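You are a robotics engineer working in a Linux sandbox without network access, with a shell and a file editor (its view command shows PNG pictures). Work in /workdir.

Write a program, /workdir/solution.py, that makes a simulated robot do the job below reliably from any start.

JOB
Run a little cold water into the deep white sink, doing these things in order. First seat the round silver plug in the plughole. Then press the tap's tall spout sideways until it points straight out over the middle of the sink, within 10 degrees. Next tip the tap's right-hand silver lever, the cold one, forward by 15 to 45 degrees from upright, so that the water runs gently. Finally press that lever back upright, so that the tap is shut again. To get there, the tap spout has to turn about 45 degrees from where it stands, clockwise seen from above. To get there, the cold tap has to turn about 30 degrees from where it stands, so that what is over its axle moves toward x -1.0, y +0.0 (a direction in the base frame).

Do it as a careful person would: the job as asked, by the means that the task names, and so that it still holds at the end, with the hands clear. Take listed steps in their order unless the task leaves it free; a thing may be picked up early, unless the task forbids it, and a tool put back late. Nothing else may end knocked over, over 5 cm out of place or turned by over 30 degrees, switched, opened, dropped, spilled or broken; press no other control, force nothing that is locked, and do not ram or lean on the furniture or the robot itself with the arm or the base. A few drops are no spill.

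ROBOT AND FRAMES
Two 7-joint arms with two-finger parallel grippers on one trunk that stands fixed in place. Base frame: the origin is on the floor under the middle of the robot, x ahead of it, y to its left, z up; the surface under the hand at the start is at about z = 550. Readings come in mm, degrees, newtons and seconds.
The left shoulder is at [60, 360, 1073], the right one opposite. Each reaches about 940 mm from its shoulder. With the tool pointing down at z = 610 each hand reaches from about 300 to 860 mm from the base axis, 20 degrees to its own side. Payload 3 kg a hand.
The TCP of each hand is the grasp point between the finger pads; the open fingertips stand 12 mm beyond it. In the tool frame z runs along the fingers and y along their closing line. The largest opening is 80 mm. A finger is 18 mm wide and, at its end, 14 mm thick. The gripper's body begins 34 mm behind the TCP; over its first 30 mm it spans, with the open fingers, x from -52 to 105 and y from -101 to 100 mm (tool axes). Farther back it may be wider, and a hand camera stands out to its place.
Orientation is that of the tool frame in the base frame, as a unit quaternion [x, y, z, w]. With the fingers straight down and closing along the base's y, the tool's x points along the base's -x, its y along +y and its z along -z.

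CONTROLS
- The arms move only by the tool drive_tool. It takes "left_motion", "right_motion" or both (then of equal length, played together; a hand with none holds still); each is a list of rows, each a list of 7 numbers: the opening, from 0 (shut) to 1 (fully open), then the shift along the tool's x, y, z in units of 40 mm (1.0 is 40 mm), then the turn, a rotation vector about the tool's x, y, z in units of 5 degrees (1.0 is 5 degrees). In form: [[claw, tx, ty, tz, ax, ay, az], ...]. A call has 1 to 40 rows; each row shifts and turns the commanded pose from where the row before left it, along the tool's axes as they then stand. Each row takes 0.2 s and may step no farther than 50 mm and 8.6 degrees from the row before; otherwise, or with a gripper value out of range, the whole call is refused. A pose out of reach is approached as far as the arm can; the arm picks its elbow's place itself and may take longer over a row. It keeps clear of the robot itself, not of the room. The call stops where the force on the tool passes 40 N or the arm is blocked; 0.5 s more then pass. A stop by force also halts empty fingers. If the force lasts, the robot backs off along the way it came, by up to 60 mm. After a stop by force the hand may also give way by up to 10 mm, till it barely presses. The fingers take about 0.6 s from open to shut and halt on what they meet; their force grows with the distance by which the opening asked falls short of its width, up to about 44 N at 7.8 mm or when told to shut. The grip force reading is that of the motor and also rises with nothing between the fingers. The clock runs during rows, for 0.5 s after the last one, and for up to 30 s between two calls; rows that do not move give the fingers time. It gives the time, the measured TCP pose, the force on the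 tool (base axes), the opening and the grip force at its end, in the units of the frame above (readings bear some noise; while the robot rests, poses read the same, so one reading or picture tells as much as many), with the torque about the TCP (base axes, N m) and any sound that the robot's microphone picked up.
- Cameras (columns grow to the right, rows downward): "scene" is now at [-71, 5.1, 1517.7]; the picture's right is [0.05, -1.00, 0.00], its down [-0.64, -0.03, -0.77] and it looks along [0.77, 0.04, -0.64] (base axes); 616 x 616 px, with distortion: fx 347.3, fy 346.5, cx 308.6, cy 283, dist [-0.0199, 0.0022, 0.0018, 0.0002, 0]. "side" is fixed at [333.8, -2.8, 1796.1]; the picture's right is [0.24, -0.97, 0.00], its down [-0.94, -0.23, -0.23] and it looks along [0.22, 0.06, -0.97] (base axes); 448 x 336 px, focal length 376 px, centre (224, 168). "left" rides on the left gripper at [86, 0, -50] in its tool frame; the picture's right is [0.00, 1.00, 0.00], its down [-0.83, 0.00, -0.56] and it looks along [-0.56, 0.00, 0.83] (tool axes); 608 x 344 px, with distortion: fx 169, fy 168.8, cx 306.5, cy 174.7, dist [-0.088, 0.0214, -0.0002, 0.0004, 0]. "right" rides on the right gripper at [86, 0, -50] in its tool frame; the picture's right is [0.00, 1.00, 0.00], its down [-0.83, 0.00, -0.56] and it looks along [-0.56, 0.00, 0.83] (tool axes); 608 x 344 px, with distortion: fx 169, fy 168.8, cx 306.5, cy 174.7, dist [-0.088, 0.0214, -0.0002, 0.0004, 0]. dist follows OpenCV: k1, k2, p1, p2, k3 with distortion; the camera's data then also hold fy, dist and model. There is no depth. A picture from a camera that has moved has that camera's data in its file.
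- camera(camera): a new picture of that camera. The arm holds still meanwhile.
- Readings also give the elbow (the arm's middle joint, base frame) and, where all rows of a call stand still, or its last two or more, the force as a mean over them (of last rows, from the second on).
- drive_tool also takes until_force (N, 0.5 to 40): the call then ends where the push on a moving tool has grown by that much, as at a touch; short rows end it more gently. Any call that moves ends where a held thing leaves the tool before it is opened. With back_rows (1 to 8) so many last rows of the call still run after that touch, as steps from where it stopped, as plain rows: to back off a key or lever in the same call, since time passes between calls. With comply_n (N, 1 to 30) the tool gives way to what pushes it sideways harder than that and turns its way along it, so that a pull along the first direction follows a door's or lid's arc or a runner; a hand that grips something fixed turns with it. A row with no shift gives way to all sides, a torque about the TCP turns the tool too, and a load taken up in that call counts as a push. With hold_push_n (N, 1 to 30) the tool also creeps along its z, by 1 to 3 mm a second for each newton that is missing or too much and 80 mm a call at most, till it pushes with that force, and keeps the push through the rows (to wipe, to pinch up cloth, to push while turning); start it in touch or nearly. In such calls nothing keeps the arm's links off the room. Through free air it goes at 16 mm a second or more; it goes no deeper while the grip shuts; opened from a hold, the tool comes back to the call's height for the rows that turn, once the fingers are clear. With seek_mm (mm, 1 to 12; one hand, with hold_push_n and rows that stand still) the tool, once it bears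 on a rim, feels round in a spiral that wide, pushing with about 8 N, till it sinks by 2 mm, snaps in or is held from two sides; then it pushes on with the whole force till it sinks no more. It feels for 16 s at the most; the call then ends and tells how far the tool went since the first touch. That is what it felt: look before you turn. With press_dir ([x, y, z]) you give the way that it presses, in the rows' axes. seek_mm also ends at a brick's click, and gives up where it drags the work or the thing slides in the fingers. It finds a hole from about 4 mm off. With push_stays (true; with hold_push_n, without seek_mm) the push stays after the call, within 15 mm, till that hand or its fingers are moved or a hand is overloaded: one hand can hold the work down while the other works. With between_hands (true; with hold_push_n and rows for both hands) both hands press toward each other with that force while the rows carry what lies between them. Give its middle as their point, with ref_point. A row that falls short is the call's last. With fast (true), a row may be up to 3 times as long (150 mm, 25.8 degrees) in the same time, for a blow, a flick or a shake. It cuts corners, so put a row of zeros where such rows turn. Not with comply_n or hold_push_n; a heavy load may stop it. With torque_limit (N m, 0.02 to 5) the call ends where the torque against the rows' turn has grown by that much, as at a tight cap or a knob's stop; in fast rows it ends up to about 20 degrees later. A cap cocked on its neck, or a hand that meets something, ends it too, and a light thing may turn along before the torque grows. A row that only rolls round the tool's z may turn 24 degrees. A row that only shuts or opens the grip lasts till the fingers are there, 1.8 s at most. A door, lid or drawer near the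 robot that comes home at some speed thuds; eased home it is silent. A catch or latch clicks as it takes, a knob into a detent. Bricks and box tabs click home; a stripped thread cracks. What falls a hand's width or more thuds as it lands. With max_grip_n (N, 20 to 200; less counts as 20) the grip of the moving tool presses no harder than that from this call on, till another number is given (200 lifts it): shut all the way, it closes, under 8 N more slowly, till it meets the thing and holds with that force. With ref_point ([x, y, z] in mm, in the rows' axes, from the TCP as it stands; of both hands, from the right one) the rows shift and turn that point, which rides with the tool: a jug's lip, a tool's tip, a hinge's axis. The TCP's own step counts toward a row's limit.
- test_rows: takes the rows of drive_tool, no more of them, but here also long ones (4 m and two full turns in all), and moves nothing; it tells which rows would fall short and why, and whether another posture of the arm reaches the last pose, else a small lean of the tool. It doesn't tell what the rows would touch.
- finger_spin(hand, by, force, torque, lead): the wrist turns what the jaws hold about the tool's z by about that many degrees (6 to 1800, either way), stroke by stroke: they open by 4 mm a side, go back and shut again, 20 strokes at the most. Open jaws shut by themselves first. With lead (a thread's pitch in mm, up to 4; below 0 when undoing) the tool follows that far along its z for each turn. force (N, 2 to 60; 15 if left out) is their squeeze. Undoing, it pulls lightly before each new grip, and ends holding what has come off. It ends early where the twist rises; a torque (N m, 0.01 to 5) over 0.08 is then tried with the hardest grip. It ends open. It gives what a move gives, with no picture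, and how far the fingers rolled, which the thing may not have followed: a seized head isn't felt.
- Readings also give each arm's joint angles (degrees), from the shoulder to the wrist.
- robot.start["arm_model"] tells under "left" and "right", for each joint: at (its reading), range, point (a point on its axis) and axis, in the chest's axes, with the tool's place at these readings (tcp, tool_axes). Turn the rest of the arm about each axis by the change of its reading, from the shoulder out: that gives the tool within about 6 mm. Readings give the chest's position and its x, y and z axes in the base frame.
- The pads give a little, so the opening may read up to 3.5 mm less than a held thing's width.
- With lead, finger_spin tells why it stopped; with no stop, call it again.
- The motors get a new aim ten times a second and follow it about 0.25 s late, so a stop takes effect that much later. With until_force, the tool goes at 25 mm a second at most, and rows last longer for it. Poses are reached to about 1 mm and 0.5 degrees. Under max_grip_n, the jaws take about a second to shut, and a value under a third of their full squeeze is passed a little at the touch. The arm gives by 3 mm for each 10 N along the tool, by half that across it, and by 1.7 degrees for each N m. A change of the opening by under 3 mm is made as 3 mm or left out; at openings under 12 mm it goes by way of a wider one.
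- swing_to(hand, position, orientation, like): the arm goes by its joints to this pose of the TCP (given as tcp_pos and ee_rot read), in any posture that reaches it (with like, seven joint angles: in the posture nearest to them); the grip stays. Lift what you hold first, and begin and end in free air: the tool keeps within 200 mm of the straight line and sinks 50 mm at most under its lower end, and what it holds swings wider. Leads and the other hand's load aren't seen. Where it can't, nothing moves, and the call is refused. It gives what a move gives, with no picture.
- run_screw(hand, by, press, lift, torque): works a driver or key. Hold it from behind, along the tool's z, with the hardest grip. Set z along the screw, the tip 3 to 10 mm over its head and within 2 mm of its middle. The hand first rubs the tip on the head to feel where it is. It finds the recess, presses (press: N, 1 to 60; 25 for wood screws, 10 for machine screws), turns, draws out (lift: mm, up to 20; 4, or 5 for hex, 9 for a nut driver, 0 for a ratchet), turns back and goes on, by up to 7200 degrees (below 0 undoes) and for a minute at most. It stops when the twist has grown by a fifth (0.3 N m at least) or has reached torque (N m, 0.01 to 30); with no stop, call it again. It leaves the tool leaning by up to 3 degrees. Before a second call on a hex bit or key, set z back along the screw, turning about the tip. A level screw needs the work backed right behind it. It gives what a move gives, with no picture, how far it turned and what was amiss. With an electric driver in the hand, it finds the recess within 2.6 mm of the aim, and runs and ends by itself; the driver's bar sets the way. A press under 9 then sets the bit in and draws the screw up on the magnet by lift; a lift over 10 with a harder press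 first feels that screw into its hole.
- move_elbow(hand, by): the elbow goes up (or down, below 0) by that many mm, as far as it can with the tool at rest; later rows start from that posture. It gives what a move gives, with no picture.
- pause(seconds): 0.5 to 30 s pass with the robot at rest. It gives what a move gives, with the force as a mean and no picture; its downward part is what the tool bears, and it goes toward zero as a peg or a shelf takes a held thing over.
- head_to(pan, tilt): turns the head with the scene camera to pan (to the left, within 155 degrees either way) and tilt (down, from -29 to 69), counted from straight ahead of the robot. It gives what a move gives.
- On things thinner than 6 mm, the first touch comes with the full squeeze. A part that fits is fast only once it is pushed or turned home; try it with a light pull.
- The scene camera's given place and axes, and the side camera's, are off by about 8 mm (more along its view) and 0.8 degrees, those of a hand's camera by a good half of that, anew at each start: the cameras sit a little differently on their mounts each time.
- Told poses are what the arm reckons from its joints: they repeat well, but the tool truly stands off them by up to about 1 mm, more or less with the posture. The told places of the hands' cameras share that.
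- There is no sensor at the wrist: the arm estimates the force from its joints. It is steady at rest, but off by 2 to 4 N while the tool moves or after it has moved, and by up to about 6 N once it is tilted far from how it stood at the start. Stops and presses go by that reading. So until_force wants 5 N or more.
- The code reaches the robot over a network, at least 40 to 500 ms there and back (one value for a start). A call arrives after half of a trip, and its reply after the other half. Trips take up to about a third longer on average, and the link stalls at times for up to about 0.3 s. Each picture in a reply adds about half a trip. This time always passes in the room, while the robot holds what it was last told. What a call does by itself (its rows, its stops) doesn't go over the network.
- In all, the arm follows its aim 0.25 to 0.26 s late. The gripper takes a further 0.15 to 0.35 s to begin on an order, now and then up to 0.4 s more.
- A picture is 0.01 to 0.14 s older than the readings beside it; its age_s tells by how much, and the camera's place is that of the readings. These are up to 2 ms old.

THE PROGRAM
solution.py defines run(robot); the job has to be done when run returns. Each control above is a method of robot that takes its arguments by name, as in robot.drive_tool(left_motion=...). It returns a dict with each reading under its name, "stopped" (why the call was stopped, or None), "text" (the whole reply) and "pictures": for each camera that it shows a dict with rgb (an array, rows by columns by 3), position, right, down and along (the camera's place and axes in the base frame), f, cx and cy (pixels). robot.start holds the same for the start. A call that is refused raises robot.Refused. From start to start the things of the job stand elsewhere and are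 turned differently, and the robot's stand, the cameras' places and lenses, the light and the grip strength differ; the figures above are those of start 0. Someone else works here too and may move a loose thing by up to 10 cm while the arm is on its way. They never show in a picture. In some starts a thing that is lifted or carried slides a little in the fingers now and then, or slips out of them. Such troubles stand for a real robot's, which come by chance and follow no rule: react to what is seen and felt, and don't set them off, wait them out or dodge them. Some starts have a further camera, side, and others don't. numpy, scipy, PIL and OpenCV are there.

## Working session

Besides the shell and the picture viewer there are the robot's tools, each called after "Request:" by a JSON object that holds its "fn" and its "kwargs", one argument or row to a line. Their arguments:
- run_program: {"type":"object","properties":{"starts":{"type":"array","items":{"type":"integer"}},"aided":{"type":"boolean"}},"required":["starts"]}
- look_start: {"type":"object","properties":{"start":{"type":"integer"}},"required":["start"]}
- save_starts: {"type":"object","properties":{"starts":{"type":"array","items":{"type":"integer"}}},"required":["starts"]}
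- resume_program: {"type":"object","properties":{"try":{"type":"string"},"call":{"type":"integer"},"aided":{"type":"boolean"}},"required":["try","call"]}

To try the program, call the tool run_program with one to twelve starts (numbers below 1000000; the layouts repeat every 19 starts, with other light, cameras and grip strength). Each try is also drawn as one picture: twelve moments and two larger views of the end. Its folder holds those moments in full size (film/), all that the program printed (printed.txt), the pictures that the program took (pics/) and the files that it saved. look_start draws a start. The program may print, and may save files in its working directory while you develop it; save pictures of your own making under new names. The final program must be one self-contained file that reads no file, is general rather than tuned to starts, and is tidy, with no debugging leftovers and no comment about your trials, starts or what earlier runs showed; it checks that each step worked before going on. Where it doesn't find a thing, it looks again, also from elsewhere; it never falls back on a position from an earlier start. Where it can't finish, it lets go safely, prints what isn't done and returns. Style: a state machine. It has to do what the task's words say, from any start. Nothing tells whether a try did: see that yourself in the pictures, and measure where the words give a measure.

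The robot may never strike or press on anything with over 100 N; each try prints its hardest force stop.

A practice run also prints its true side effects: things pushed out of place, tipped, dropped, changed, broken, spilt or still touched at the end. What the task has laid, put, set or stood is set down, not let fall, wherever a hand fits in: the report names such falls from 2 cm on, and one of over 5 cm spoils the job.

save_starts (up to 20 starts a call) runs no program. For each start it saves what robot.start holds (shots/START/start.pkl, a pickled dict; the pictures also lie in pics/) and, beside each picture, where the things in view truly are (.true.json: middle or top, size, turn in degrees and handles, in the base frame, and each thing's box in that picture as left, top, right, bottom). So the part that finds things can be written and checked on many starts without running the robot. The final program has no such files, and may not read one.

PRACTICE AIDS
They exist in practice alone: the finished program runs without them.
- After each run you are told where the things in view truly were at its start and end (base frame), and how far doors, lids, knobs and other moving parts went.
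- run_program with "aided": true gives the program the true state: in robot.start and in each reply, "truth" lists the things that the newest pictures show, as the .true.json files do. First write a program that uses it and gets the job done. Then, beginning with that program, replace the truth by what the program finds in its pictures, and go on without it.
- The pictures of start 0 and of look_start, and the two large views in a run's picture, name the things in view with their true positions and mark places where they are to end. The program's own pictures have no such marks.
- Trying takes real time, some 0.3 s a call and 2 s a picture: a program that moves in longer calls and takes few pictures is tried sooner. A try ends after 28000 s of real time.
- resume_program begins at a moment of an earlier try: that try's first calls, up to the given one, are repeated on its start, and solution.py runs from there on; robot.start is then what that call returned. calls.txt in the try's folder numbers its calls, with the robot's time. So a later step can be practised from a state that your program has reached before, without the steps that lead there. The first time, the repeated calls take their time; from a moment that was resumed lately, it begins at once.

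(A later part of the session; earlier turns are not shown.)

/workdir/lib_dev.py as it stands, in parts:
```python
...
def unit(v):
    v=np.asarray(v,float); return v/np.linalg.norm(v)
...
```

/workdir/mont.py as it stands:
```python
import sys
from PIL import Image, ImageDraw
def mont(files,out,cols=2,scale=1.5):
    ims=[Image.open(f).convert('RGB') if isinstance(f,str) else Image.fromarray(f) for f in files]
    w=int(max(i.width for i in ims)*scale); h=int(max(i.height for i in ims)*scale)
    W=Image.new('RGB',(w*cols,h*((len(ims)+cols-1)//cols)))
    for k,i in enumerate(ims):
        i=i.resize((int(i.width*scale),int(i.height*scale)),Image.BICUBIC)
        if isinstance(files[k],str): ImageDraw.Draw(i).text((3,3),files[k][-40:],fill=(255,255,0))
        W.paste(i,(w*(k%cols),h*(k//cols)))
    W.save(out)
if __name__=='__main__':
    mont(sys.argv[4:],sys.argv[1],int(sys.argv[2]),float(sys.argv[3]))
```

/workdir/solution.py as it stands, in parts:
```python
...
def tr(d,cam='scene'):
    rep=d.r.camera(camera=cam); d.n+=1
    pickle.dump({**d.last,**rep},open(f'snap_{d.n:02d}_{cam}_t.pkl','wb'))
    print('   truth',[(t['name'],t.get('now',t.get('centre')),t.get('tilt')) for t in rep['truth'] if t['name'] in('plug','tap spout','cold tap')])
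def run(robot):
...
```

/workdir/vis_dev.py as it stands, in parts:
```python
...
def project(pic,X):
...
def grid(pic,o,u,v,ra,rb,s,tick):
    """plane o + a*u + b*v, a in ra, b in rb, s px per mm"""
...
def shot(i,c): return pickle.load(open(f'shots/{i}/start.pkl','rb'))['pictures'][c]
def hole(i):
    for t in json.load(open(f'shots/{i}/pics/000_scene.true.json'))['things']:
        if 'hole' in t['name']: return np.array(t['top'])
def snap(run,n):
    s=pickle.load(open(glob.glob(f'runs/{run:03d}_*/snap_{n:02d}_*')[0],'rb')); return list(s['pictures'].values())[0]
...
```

```bash
cd /workdir; grep -E "^(left|right) (go|grip|push)|truth|^\[|sound|hardest|leant" runs/004_start0/printed.txt | sed -e 's/ pics \[\]//' -e "s/('plug', //; s/('tap spout', /sp /; s/('cold tap', /ct /; s/, None)//g" | cut -c1-290
```

```text
right go [ 400 -330 1250] t 1.8 p [399.1, -329.5, 1249.2] F [-0.6, 1.6, 0.1] op 80.0 0.0 q [9.2, -38.4, -2.8, 128.1, -1.6, 90.2, 6.9] el [-70.1, -385.1, 1372.0] stop None
left go [734. 220. 933.] t 5.0 p [733.6, 220.5, 933.3] F [-0.9, -1.1, 0.9] op 48.0 0.0 q [7.6, 32.7, 4.9, 92.7, -3.2, 55.0, 13.6] el [297.2, 320.9, 1295.1] stop None
   truth [[734.0, 220.0, 873.0], 0), sp 45.0, ct -0.0]
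left go [734. 220. 883.] t 7.7 p [734.3, 219.8, 883.1] F [-0.5, -1.2, 0.9] op 48.0 0.1 q [7.9, 36.7, 4.5, 94.0, -3.7, 49.1, 14.0] el [312.0, 318.1, 1277.0] stop None
   truth [[734.0, 220.0, 873.0], 0), sp 45.0, ct -0.0]
left grip 0 t 10.3 p [734.1, 219.9, 882.9] F [-0.4, -0.9, 0.9] op 19.8 43.4 q [7.9, 36.7, 4.5, 94.0, -3.8, 49.1, 14.0] el [312.0, 318.1, 1277.0] stop None
   truth [[734.0, 219.0, 874.0], 0), sp 45.0, ct -0.0]
left go [734. 220. 943.] t 13.0 p [733.9, 219.4, 942.3] F [0.1, -0.5, -0.3] op 19.8 44.4 q [7.7, 32.0, 4.9, 92.4, -3.1, 55.8, 13.6] el [294.0, 320.8, 1297.9] stop None
   truth [[734.0, 219.0, 933.0], 0), sp 45.0, ct -0.0]
left go [465.   0. 750.] t 17.8 p [465.9, 0.3, 751.0] F [-1.3, -1.3, 1.2] op 19.8 43.9 q [31.9, 34.2, 8.2, 125.7, -13.1, 20.8, 51.0] el [262.0, 220.8, 1288.0] stop None
   truth [[465.0, -1.0, 742.0], 0), sp 45.0, ct -0.0]
left go [465.   0. 650.] t 20.0 p [464.4, -0.6, 650.6] F [-1.1, -0.2, 1.6] op 19.8 43.9 q [35.4, 49.6, 4.1, 118.3, -14.8, 12.5, 52.6] el [296.0, 185.0, 1215.2] stop None
   truth [[464.0, -1.0, 641.0], 0), sp 45.0, ct -0.0]
left go [465.   0. 595.] t 22.1 p [465.1, -0.0, 594.9] F [-0.9, -1.8, 1.1] op 19.8 44.3 q [36.7, 58.6, 2.8, 112.2, -14.7, 9.5, 52.6] el [308.1, 170.0, 1167.0] stop None
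   truth [[464.0, -1.0, 585.0], 0), sp 45.0, ct -0.0]
left go [465.   0. 555.] t 26.9 p [465.1, -0.8, 574.4] F [-0.1, -2.7, 1.2] op 19.8 43.8 q [37.1, 62.0, 2.5, 109.5, -14.5, 8.8, 52.5] el [311.0, 166.0, 1148.9] stop stopped in row 16 (left hand): the force on the tool changed by as much as was asked; the commanded pose now lies on the row's
   truth [[465.0, -2.0, 565.0], 0), sp 45.0, ct -0.0]
left push 10 t 29.7 p [465.2, -0.8, 574.3] F [-2.9, -2.0, 9.7] op 19.8 44.1 q [37.0, 62.0, 2.5, 109.5, -14.5, 8.8, 52.4] el [312.0, 166.0, 1147.9] stop None
['chest axes: [[1.0, 0.0, 0.0001], [0.0, 1.0, 0.0], [-0.0001, 0.0, 1.0]]', 'head pan, tilt: [3.1, 39.9]']
left push 20 t 31.9 p [465.4, -1.2, 573.1] F [-3.6, 1.0, 19.1] op 19.8 44.0 q [37.3, 62.3, 2.2, 109.3, -14.4, 8.7, 52.7] el [310.8, 165.0, 1146.9] stop None
['chest axes: [[1.0, 0.0, 0.0003], [0.0, 1.0, 0.0], [-0.0003, 0.0, 1.0]]', 'head pan, tilt: [3.1, 39.9]']
left push 28 t 34.2 p [465.5, -1.2, 573.0] F [-6.3, 3.4, 27.3] op 19.8 43.9 q [37.2, 62.3, 2.3, 109.3, -14.4, 8.5, 52.5] el [310.8, 165.0, 1146.9] stop None
['chest axes: [[1.0, 0.0, 0.0005], [0.0, 1.0, -0.0001], [-0.0005, 0.0001, 1.0]]', 'head pan, tilt: [3.1, 39.9]']
   truth [[465.0, -2.0, 563.0], 0), sp 45.0, ct -0.0]
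left grip 0.6 t 37.6 p [465.4, -1.1, 573.1] F [-0.8, -1.7, 2.9] op 47.7 0.2 q [37.3, 62.2, 2.3, 109.4, -14.3, 8.5, 52.5] el [310.8, 165.0, 1146.9] stop None
   truth [[465.0, -2.0, 564.0], 0), sp 45.0, ct -0.0]
left go [465.   0. 630.] t 39.7 p [464.4, 0.7, 619.5] F [-0.4, -0.5, 0.3] op 47.7 0.0 q [36.0, 54.5, 3.5, 115.3, -14.0, 10.7, 51.7] el [304.1, 176.9, 1189.1] stop None
   truth [[465.0, -2.0, 564.0], 0), sp 45.0, ct -0.0]
left go [ 400  300 1100] t 45.4 p [399.7, 298.0, 1100.7] F [0.5, -1.3, 1.8] op 47.7 0.0 q [14.8, -38.2, -4.0, 149.7, -2.6, 68.5, 12.7] el [-65.1, 399.2, 1372.0] stop None
right go [ 560.2 -247.5 1150. ] t 49.1 p [559.4, -247.4, 1150.4] F [1.5, -2.5, -0.8] op 0.0 33.7 q [86.0, -66.6, -74.1, 157.8, 3.8, -19.5, -66.7] el [119.9, -646.1, 1219.1] stop None
   truth [[465.0, -2.0, 564.0], 0), sp 45.0, ct -0.0]
   truth [[465.0, -2.0, 564.0], 0), sp 45.0, ct -0.0]
right go [ 636.6 -171.1 1090. ] t 52.2 p [637.6, -171.1, 1089.7] F [1.8, -2.9, -1.7] op 0.0 33.5 q [113.6, -68.6, -90.6, 142.9, -0.1, -30.0, -70.4] el [253.9, -597.1, 1188.0] stop None
   truth [[465.0, -2.0, 564.0], 0), sp 45.0, ct -0.0]
right go [ 621.  -155.6 1090. ] t 55.0 p [622.3, -157.5, 1089.7] F [2.5, -2.3, -1.4] op 0.0 34.2 q [114.5, -69.8, -88.8, 144.9, 4.2, -32.5, -73.6] el [258.0, -595.0, 1183.9] stop None
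   truth [[465.0, -2.0, 564.0], 0), sp 45.0, ct -0.0]
right go [ 567.8  -94.9 1090. ] t 56.8 p [622.5, -157.6, 1089.6] F [2.5, -2.3, -1.3] op 0.0 34.0 q [114.5, -69.8, -88.8, 144.9, 4.2, -32.4, -73.6] el [258.0, -595.0, 1183.9] stop None
   truth [[465.0, -2.0, 564.0], 0), sp 45.0, ct -0.0]
   truth [[465.0, -2.0, 564.0], 0), sp 45.0, ct -0.0]
right go [ 545.  -28. 1090.] t 59.2 p [622.5, -157.7, 1089.6] F [2.6, -2.4, -1.3] op 0.0 33.8 q [114.5, -69.8, -88.8, 144.9, 4.2, -32.4, -73.6] el [258.0, -595.0, 1183.9] stop None
   truth [[465.0, -2.0, 564.0], 0), sp 45.0, ct -0.0]
right go [ 497. -140. 1120.] t 61.0 p [622.5, -157.7, 1089.6] F [2.6, -2.2, -1.3] op 0.0 34.4 q [114.5, -69.8, -88.8, 144.9, 4.2, -32.4, -73.6] el [258.0, -595.0, 1183.9] stop None
   truth [[465.0, -2.0, 564.0], 0), sp 45.0, ct -0.0]
   truth [[465.0, -2.0, 564.0], 0), sp 45.0, ct -0.0]
right go [ 697. -182. 1082.] t 65.4 p [696.2, -182.0, 1082.2] F [-0.3, -0.8, -1.5] op 0.0 34.0 q [127.4, -25.9, -109.2, 112.0, -2.6, 37.4, -73.0] el [220.0, -441.9, 1346.0] stop None
   truth [[465.0, -2.0, 564.0], 0), sp 45.0, ct -0.0]
   truth [[465.0, -2.0, 564.0], 0), sp 45.0, ct -0.0]
right go [777. -72. 972.] t 69.8 p [740.7, -125.0, 1040.4] F [1.1, -0.6, -0.5] op 0.0 34.4 q [146.8, -36.2, -122.5, 101.0, -13.0, 35.7, -64.5] el [284.0, -422.9, 1302.2] stop stopped in row 7 (right hand): the arm was blocked (forearm on something outside); the commanded pose is now the me
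   truth [[465.0, -2.0, 564.0], 0), sp 45.4, ct -0.0]
right go [759. -72. 972.] t 73.4 p [739.1, -123.3, 1039.7] F [2.2, 1.0, -0.9] op 0.0 33.8 q [146.5, -36.2, -122.1, 101.8, -13.7, 34.7, -63.9] el [283.8, -423.9, 1301.8] stop stopped in row 7 (right hand): the arm was blocked (forearm on something outside); the commanded pose is now the mea
   truth [[465.0, -2.0, 564.0], 0), sp 45.5, ct -0.0]
right go [747. -72. 972.] t 77.2 p [737.2, -121.8, 1037.8] F [2.3, 0.0, -1.9] op 0.0 34.1 q [146.2, -35.9, -121.9, 102.9, -14.5, 33.1, -62.8] el [282.0, -424.9, 1303.0] stop stopped in row 7 (right hand): the arm was blocked (forearm on something outside); the commanded pose is now the mea
   truth [[465.0, -2.0, 564.0], 0), sp 46.0, ct -0.0]
right go [737. -72. 972.] t 81.0 p [732.3, -117.3, 1035.5] F [1.5, 1.1, -1.2] op 0.0 34.4 q [145.9, -35.6, -121.5, 104.4, -15.2, 31.3, -61.9] el [280.9, -425.0, 1305.0] stop stopped in row 7 (right hand): the arm was blocked (forearm on something outside); the commanded pose is now the mea
   truth [[465.0, -2.0, 564.0], 0), sp 43.9, ct -0.0]
right go [725. -72. 972.] t 84.3 p [743.8, -117.9, 1023.7] F [3.5, 0.2, -1.1] op 0.0 33.7 q [147.4, -43.0, -120.4, 95.5, -15.5, 43.0, -67.4] el [306.1, -432.0, 1276.0] stop stopped in row 7 (right hand): the arm was blocked (forearm on something outside); the commanded pose is now the meas
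   truth [[465.0, -2.0, 564.0], 0), sp 50.7, ct -0.0]
the right forearm leant on something, up to 294 N
hardest press of base, trunk or arm so far: 272 N
right go [ 722.   -98.9 1023.5] t 87.6 p [739.9, -122.9, 1034.1] F [2.4, 2.5, -0.9] op 0.0 33.7 q [145.3, -41.1, -119.0, 97.8, -15.6, 41.3, -66.5] el [297.0, -435.9, 1285.0] stop stopped in row 2 (right hand): the arm was blocked (forearm on something outside); the commanded pose is now th
   truth [[465.0, -2.0, 564.0], 0), sp 49.9, ct -0.0]
   truth [[465.0, -2.0, 564.0], 0), sp 49.9, ct -0.0]
   truth [[465.0, -2.0, 564.0], 0), sp 49.9, ct -0.0]
right go [667. -72. 964.] t 92.3 p [667.1, -71.5, 963.4] F [2.3, -0.1, -2.3] op 0.0 34.3 q [149.7, -35.1, -124.2, 116.5, -19.2, 20.2, -55.5] el [284.1, -412.0, 1305.1] stop None
   truth [[465.0, -2.0, 564.0], 0), sp 30.5, ct -0.0]
right go [702. -72. 972.] t 96.5 p [684.5, -79.4, 970.2] F [0.7, -0.2, -0.8] op 0.0 34.1 q [148.9, -37.0, -123.6, 113.2, -19.7, 22.8, -56.7] el [290.0, -418.1, 1298.0] stop stopped in row 9 (right hand): the arm was blocked (forearm on something outside); the commanded pose is now the meas
   truth [[465.0, -2.0, 564.0], 0), sp 30.4, ct -0.0]
right go [727. -72. 972.] t 102.9 p [687.3, -84.9, 971.2] F [2.4, -0.2, -2.9] op 0.0 34.1 q [148.0, -37.4, -123.1, 112.9, -20.1, 23.5, -57.2] el [289.9, -422.2, 1297.0] stop stopped in row 20 (right hand): the arm was blocked (forearm on something outside); the commanded pose is now the me
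the right forearm leant on something, up to 47 N
hardest press of base, trunk or arm so far: 272 N
   truth [[465.0, -2.0, 564.0], 0), sp 30.6, ct -0.0]
right go [ 672.1 -116.9 1057.8] t 106.0 p [672.0, -117.3, 1058.0] F [-0.5, 1.7, -0.8] op 0.0 33.6 q [132.1, -29.4, -107.9, 115.5, -12.4, 31.8, -61.3] el [236.9, -439.0, 1336.0] stop None
   truth [[465.0, -2.0, 564.0], 0), sp 29.3, ct -0.0]
   truth [[465.0, -2.0, 564.0], 0), sp 29.3, ct -0.0]
```

View /workdir/runs/004_start0/film.png

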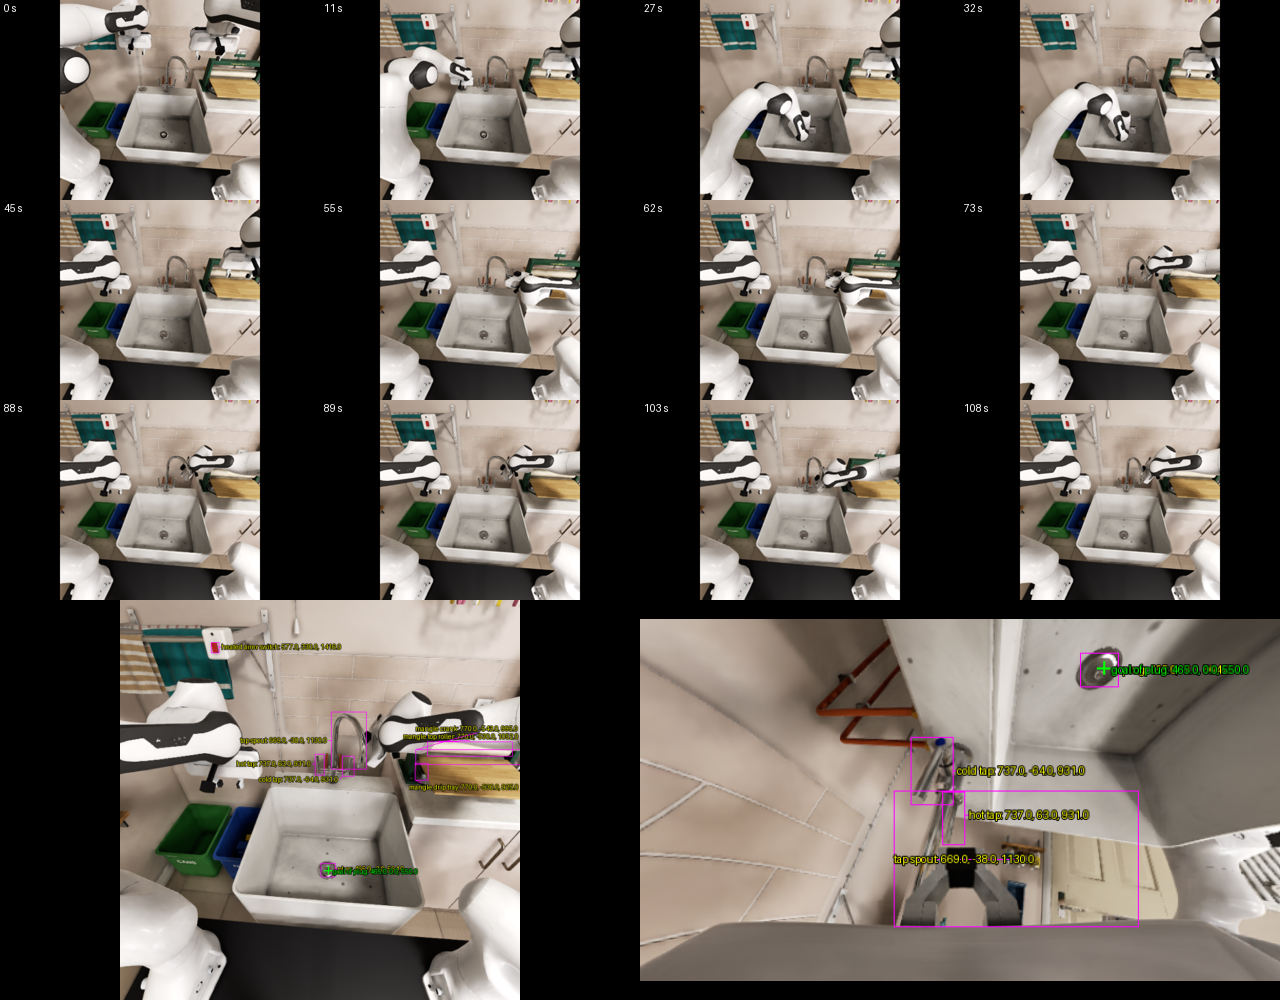

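```bash
cd /workdir; cat > kin_dev.py <<'E'
import numpy as np, pickle
from scipy.spatial.transform import Rotation as Rot
from lib_dev import *
def rotm(a,ang):
    K=np.array([[0,-a[2],a[1]],[a[2],0,-a[0]],[-a[1],a[0],0]]); return np.eye(3)+np.sin(ang)*K+(1-np.cos(ang))*K@K
class Arm:
    def __init__(s,start,h):
        m=start['arm_model'][h]; s.at=np.array(m['at']); s.rng=np.array(m['range']); c=np.array(start['chest position'])
        s.pt=np.array(m['point'])+c; s.ax=np.array([unit(a) for a in m['axis']]); s.tcp=np.array(m['tcp'])+c
        s.R0=Rot.from_matrix(np.array(m['tool_axes']).T).as_matrix()
    def fk(s,q):
        R=np.eye(3); t=np.zeros(3); P=[];A=[]
        for i in range(7):
            p=R@s.pt[i]+t; a=R@s.ax[i]; P.append(p); A.append(a)
            M=rotm(a,np.radians(q[i]-s.at[i])); R=M@R; t=M@(t-p)+p
        return R@s.tcp+t,R@s.R0,np.array(P),np.array(A)
    def ik(s,q,p,R,n=30):
        q=np.array(q,float)
        for _ in range(n):
            x,S,P,A=s.fk(q); e=np.r_[(p-x)/300,Rot.from_matrix(R@S.T).as_rotvec()]
            if np.abs(e).max()<1e-3: break
            J=np.vstack([np.cross(A,x-P).T/300,A.T])
            q=np.clip(q+np.degrees(J.T@np.linalg.solve(J@J.T+1e-3*np.eye(6),e)),s.rng[:,0],s.rng[:,1])
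        return q,np.abs(e).max()*300
    def balls(s,q):
        x,R,P,A=s.fk(q); B=[]
        el,wr=P[3],P[5]; f=A[4]*np.sign(A[4]@(wr-el)); e0=wr-384*f
        for t in(.4,.7): B.append((*(P[1]+t*(P[2]-P[1])),62))
        B+=[(*P[2],62),(*(el+45*A[3]),62),(*(el-45*A[3]),62),(*e0,60)]
        for t,r in((70,58),(140,56)): B.append((*(e0+t*f),r))
        sd=SIDE*A[5]
        for t,o,r in((200,35,50),(250,65,45),(300,80,45),(384,80,52)): B.append((*(e0+t*f+o*sd),r))
        B+=[(*wr,56),(*P[6],56),(*(P[6]-40*R[:,2]),52),(*(P[6]+55*R[:,2]),50),(*(P[6]+90*R[:,2]),52)]
        for y in(-72,-36,0,36,72):
            for z in(-62,-90): B.append((*(x+R@[0,y,z]),36))
        B+=[(*(x+R@[86,0,-55]),26),(*(x+R@[50,0,-80]),22)]
        return np.array(B)
SIDE=1
E
python3 - <<'E'
from kin_dev import *; import kin_dev
from vis_dev import *; from mont import mont
st=pickle.load(open('shots/0/start.pkl','rb'))
ims=[]
for f in ['runs/003_start0/snap_10_scene_hole40.pkl','runs/003_start0/snap_11_side_hole40.pkl','runs/003_start0/snap_12_scene_head0.pkl',sorted(glob.glob('runs/004_start0/snap_*scene*'))[-1]]:
    s=pickle.load(open(f,'rb')); pic=list(s['pictures'].values())[0]; im=pic['rgb'].copy()
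    for h in('left','right'):
        a=Arm(st,h); q=s[h+'_joint angles']; print(h,np.round(a.fk(q)[0]-s[h+'_tcp_pos'],1),np.round(a.fk(q)[2][3]-s[h+'_elbow'],1))
        for b in a.balls(q):
            uv=project(pic,b[:3]); z=(b[:3]-pic['position'])@pic['along']
            if np.isfinite(uv).all(): cv2.circle(im,tuple(int(v) for v in uv),int(b[3]*pic['f']/z),(255,0,0),1)
    ims.append(im)
mont(ims,'my/a.png',2,1.3)
E
```

```text
left [-0.3  0.2 -0.7] [ 0.4  0.2 -0.7]
right [-0.   0.   0.3] [ 0.1 -0.2 -0.2]
left [-0.3  0.2 -0.7] [ 0.4  0.2 -0.7]
right [-0.   0.   0.3] [ 0.1 -0.2 -0.2]
left [ 0.  -0.7 -0.1] [-0.1 -0.   0.1]
right [ 0.2 -0.1 -0.5] [ 0.6 -0.1 -0.2]
left [0.3 0.2 0. ] [-0.2  0.3 -0.4]
right [-0.4  0.9 -0.2] [ 0.1  0.1 -0.1]
```

View /workdir/my/a.png

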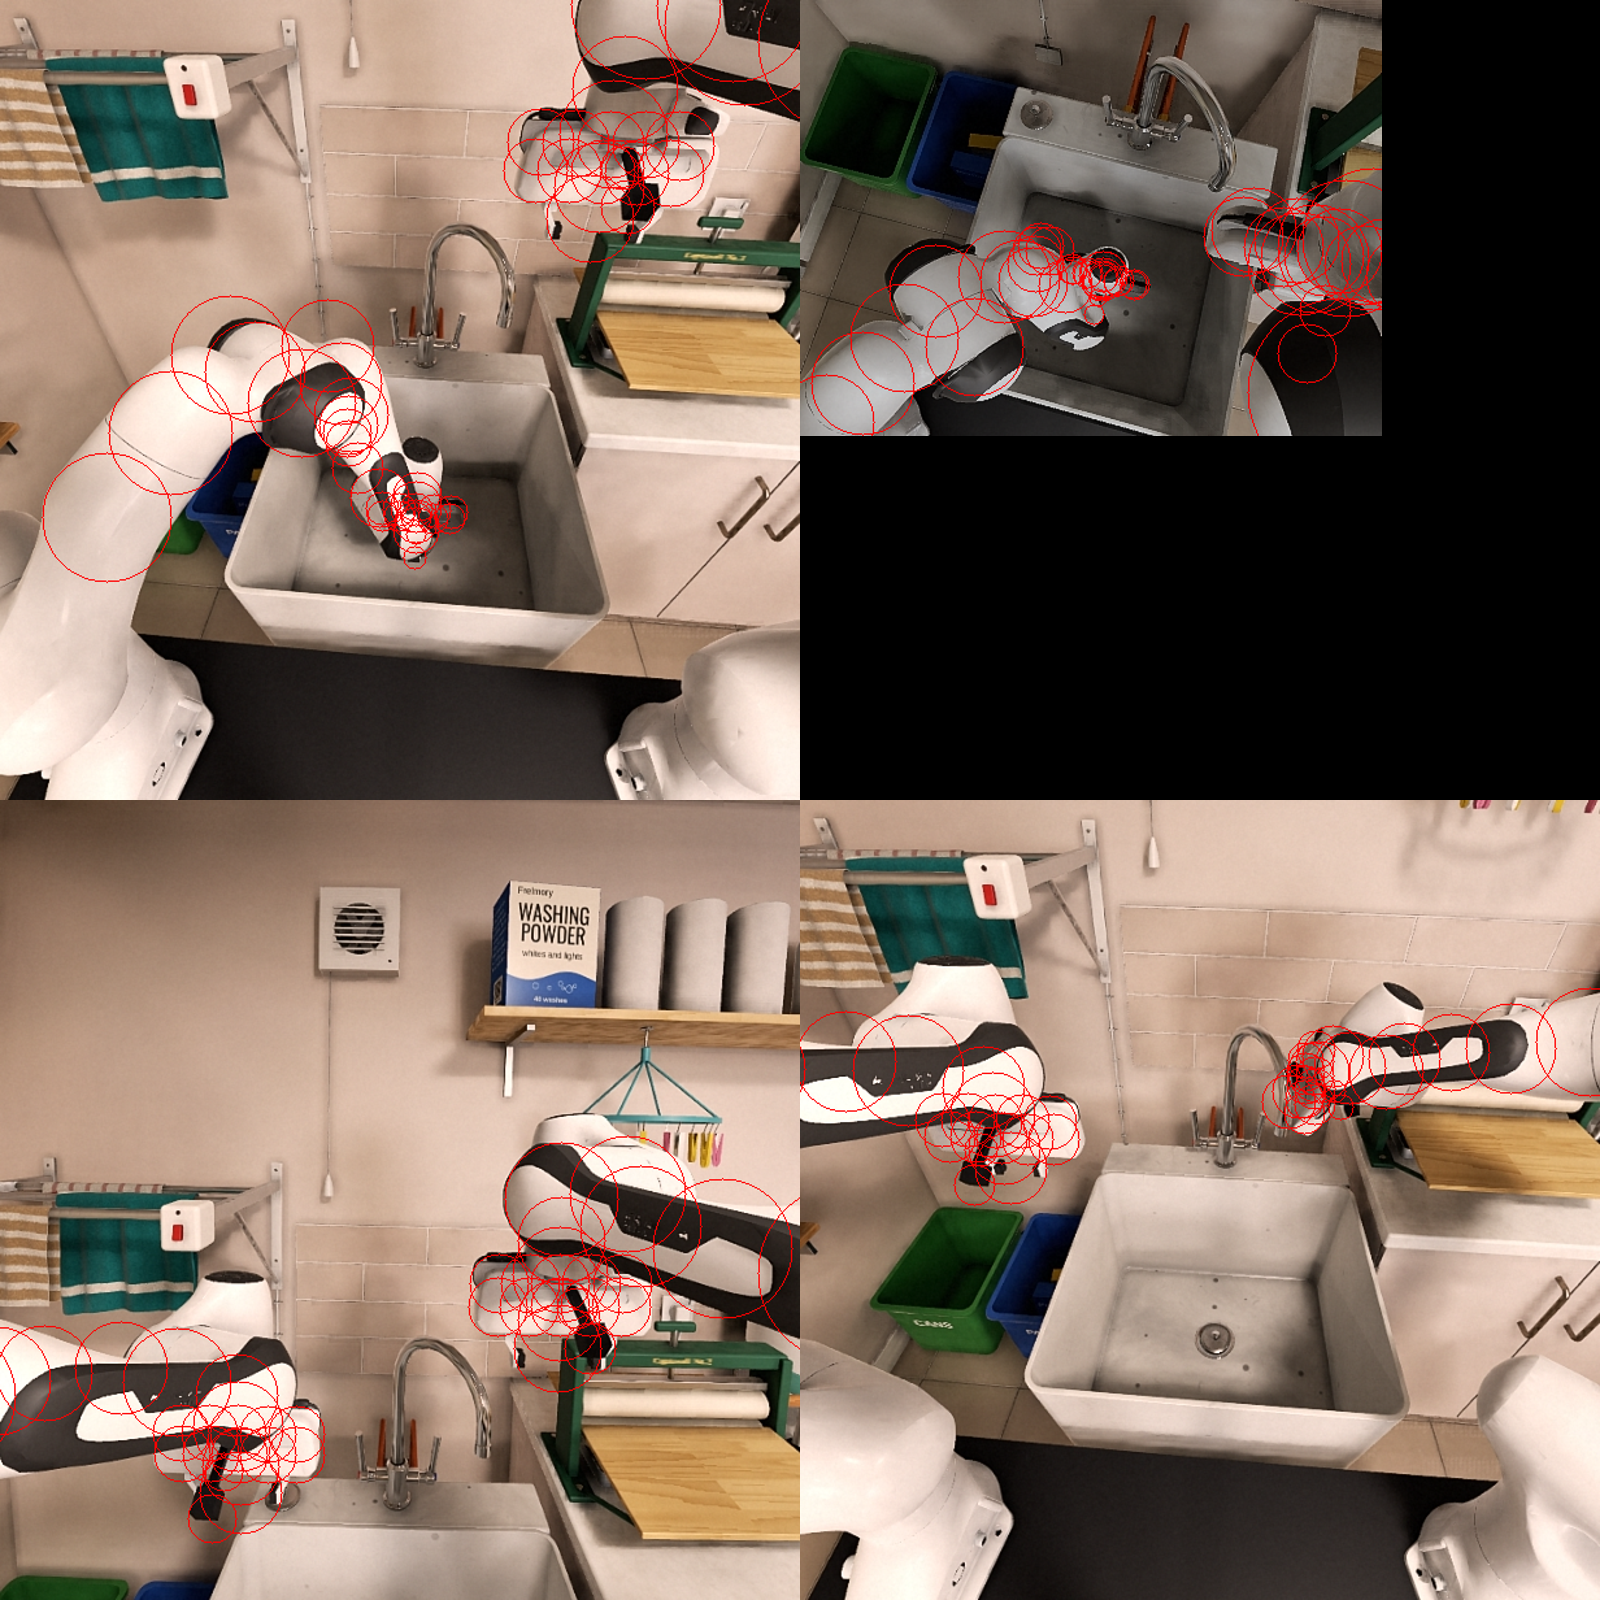

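```bash
cd /workdir; python3 - <<'E'
s=open('kin_dev.py').read()
s=s.replace("sd=SIDE*A[5]","sd=s.side*A[5]; J=x-207*R[:,2]")
s=s.replace("B+=[(*wr,56),(*P[6],56),(*(P[6]-40*R[:,2]),52),(*(P[6]+55*R[:,2]),50),(*(P[6]+90*R[:,2]),52)]","B+=[(*wr,56),(*J,56),(*(J-42*R[:,2]),48),(*(J+50*R[:,2]),50),(*(J+88*R[:,2]),52)]")
s=s.replace("        s.R0=","        s.side=1 if h=='right' else -1\n        s.R0=")
open('kin_dev.py','w').write(s)
E
python3 - <<'E'
from vis_dev import *
from mont import mont
ims=[]
H=hole(13)
ims.append(grid(shot(13,'scene'),[H[0]+260,H[1],0],[0,-1,0],[0,0,-1],(250,800),(-1300,-850),1.2,50))
H=hole(0)
ims.append(grid(shot(0,'right'),[H[0],H[1],910],[0,-1,0],[-1,0,0],(200,800),(-550,100),.9,50))
ims.append(grid(shot(0,'right'),[H[0],H[1],1170],[0,-1,0],[-1,0,0],(200,800),(-550,100),.9,50))
ims.append(grid(shot(0,'right'),[H[0],H[1],550],[0,-1,0],[-1,0,0],(-300,300),(-300,300),1,50))
ims.append(grid(snap(3,6),[H[0]+272,H[1],0],[0,-1,0],[0,0,-1],(-110,110),(-1010,-840),3,10))
ims.append(grid(shot(0,'scene'),[H[0]+272,H[1],0],[0,-1,0],[0,0,-1],(-110,110),(-1010,-840),3,10))
mont(ims,'my/a.png',3,1)
import glob
fs=sorted(glob.glob('runs/004_start0/snap_*left*')); print(fs)
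mont([list(pickle.load(open(f,'rb'))['pictures'].values())[0]['rgb'][60:,120:490] for f in fs[:12]],'my/b.png',4,1.2)
E
```

```text
['runs/004_start0/snap_01_left_t.pkl', 'runs/004_start0/snap_02_left_t.pkl', 'runs/004_start0/snap_03_left_t.pkl', 'runs/004_start0/snap_04_left_t.pkl', 'runs/004_start0/snap_05_left_t.pkl', 'runs/004_start0/snap_06_left_t.pkl', 'runs/004_start0/snap_07_left_t.pkl', 'runs/004_start0/snap_08_left_t.pkl', 'runs/004_start0/snap_09_left_t.pkl', 'runs/004_start0/snap_10_left_t.pkl', 'runs/004_start0/snap_11_left_t.pkl']
```

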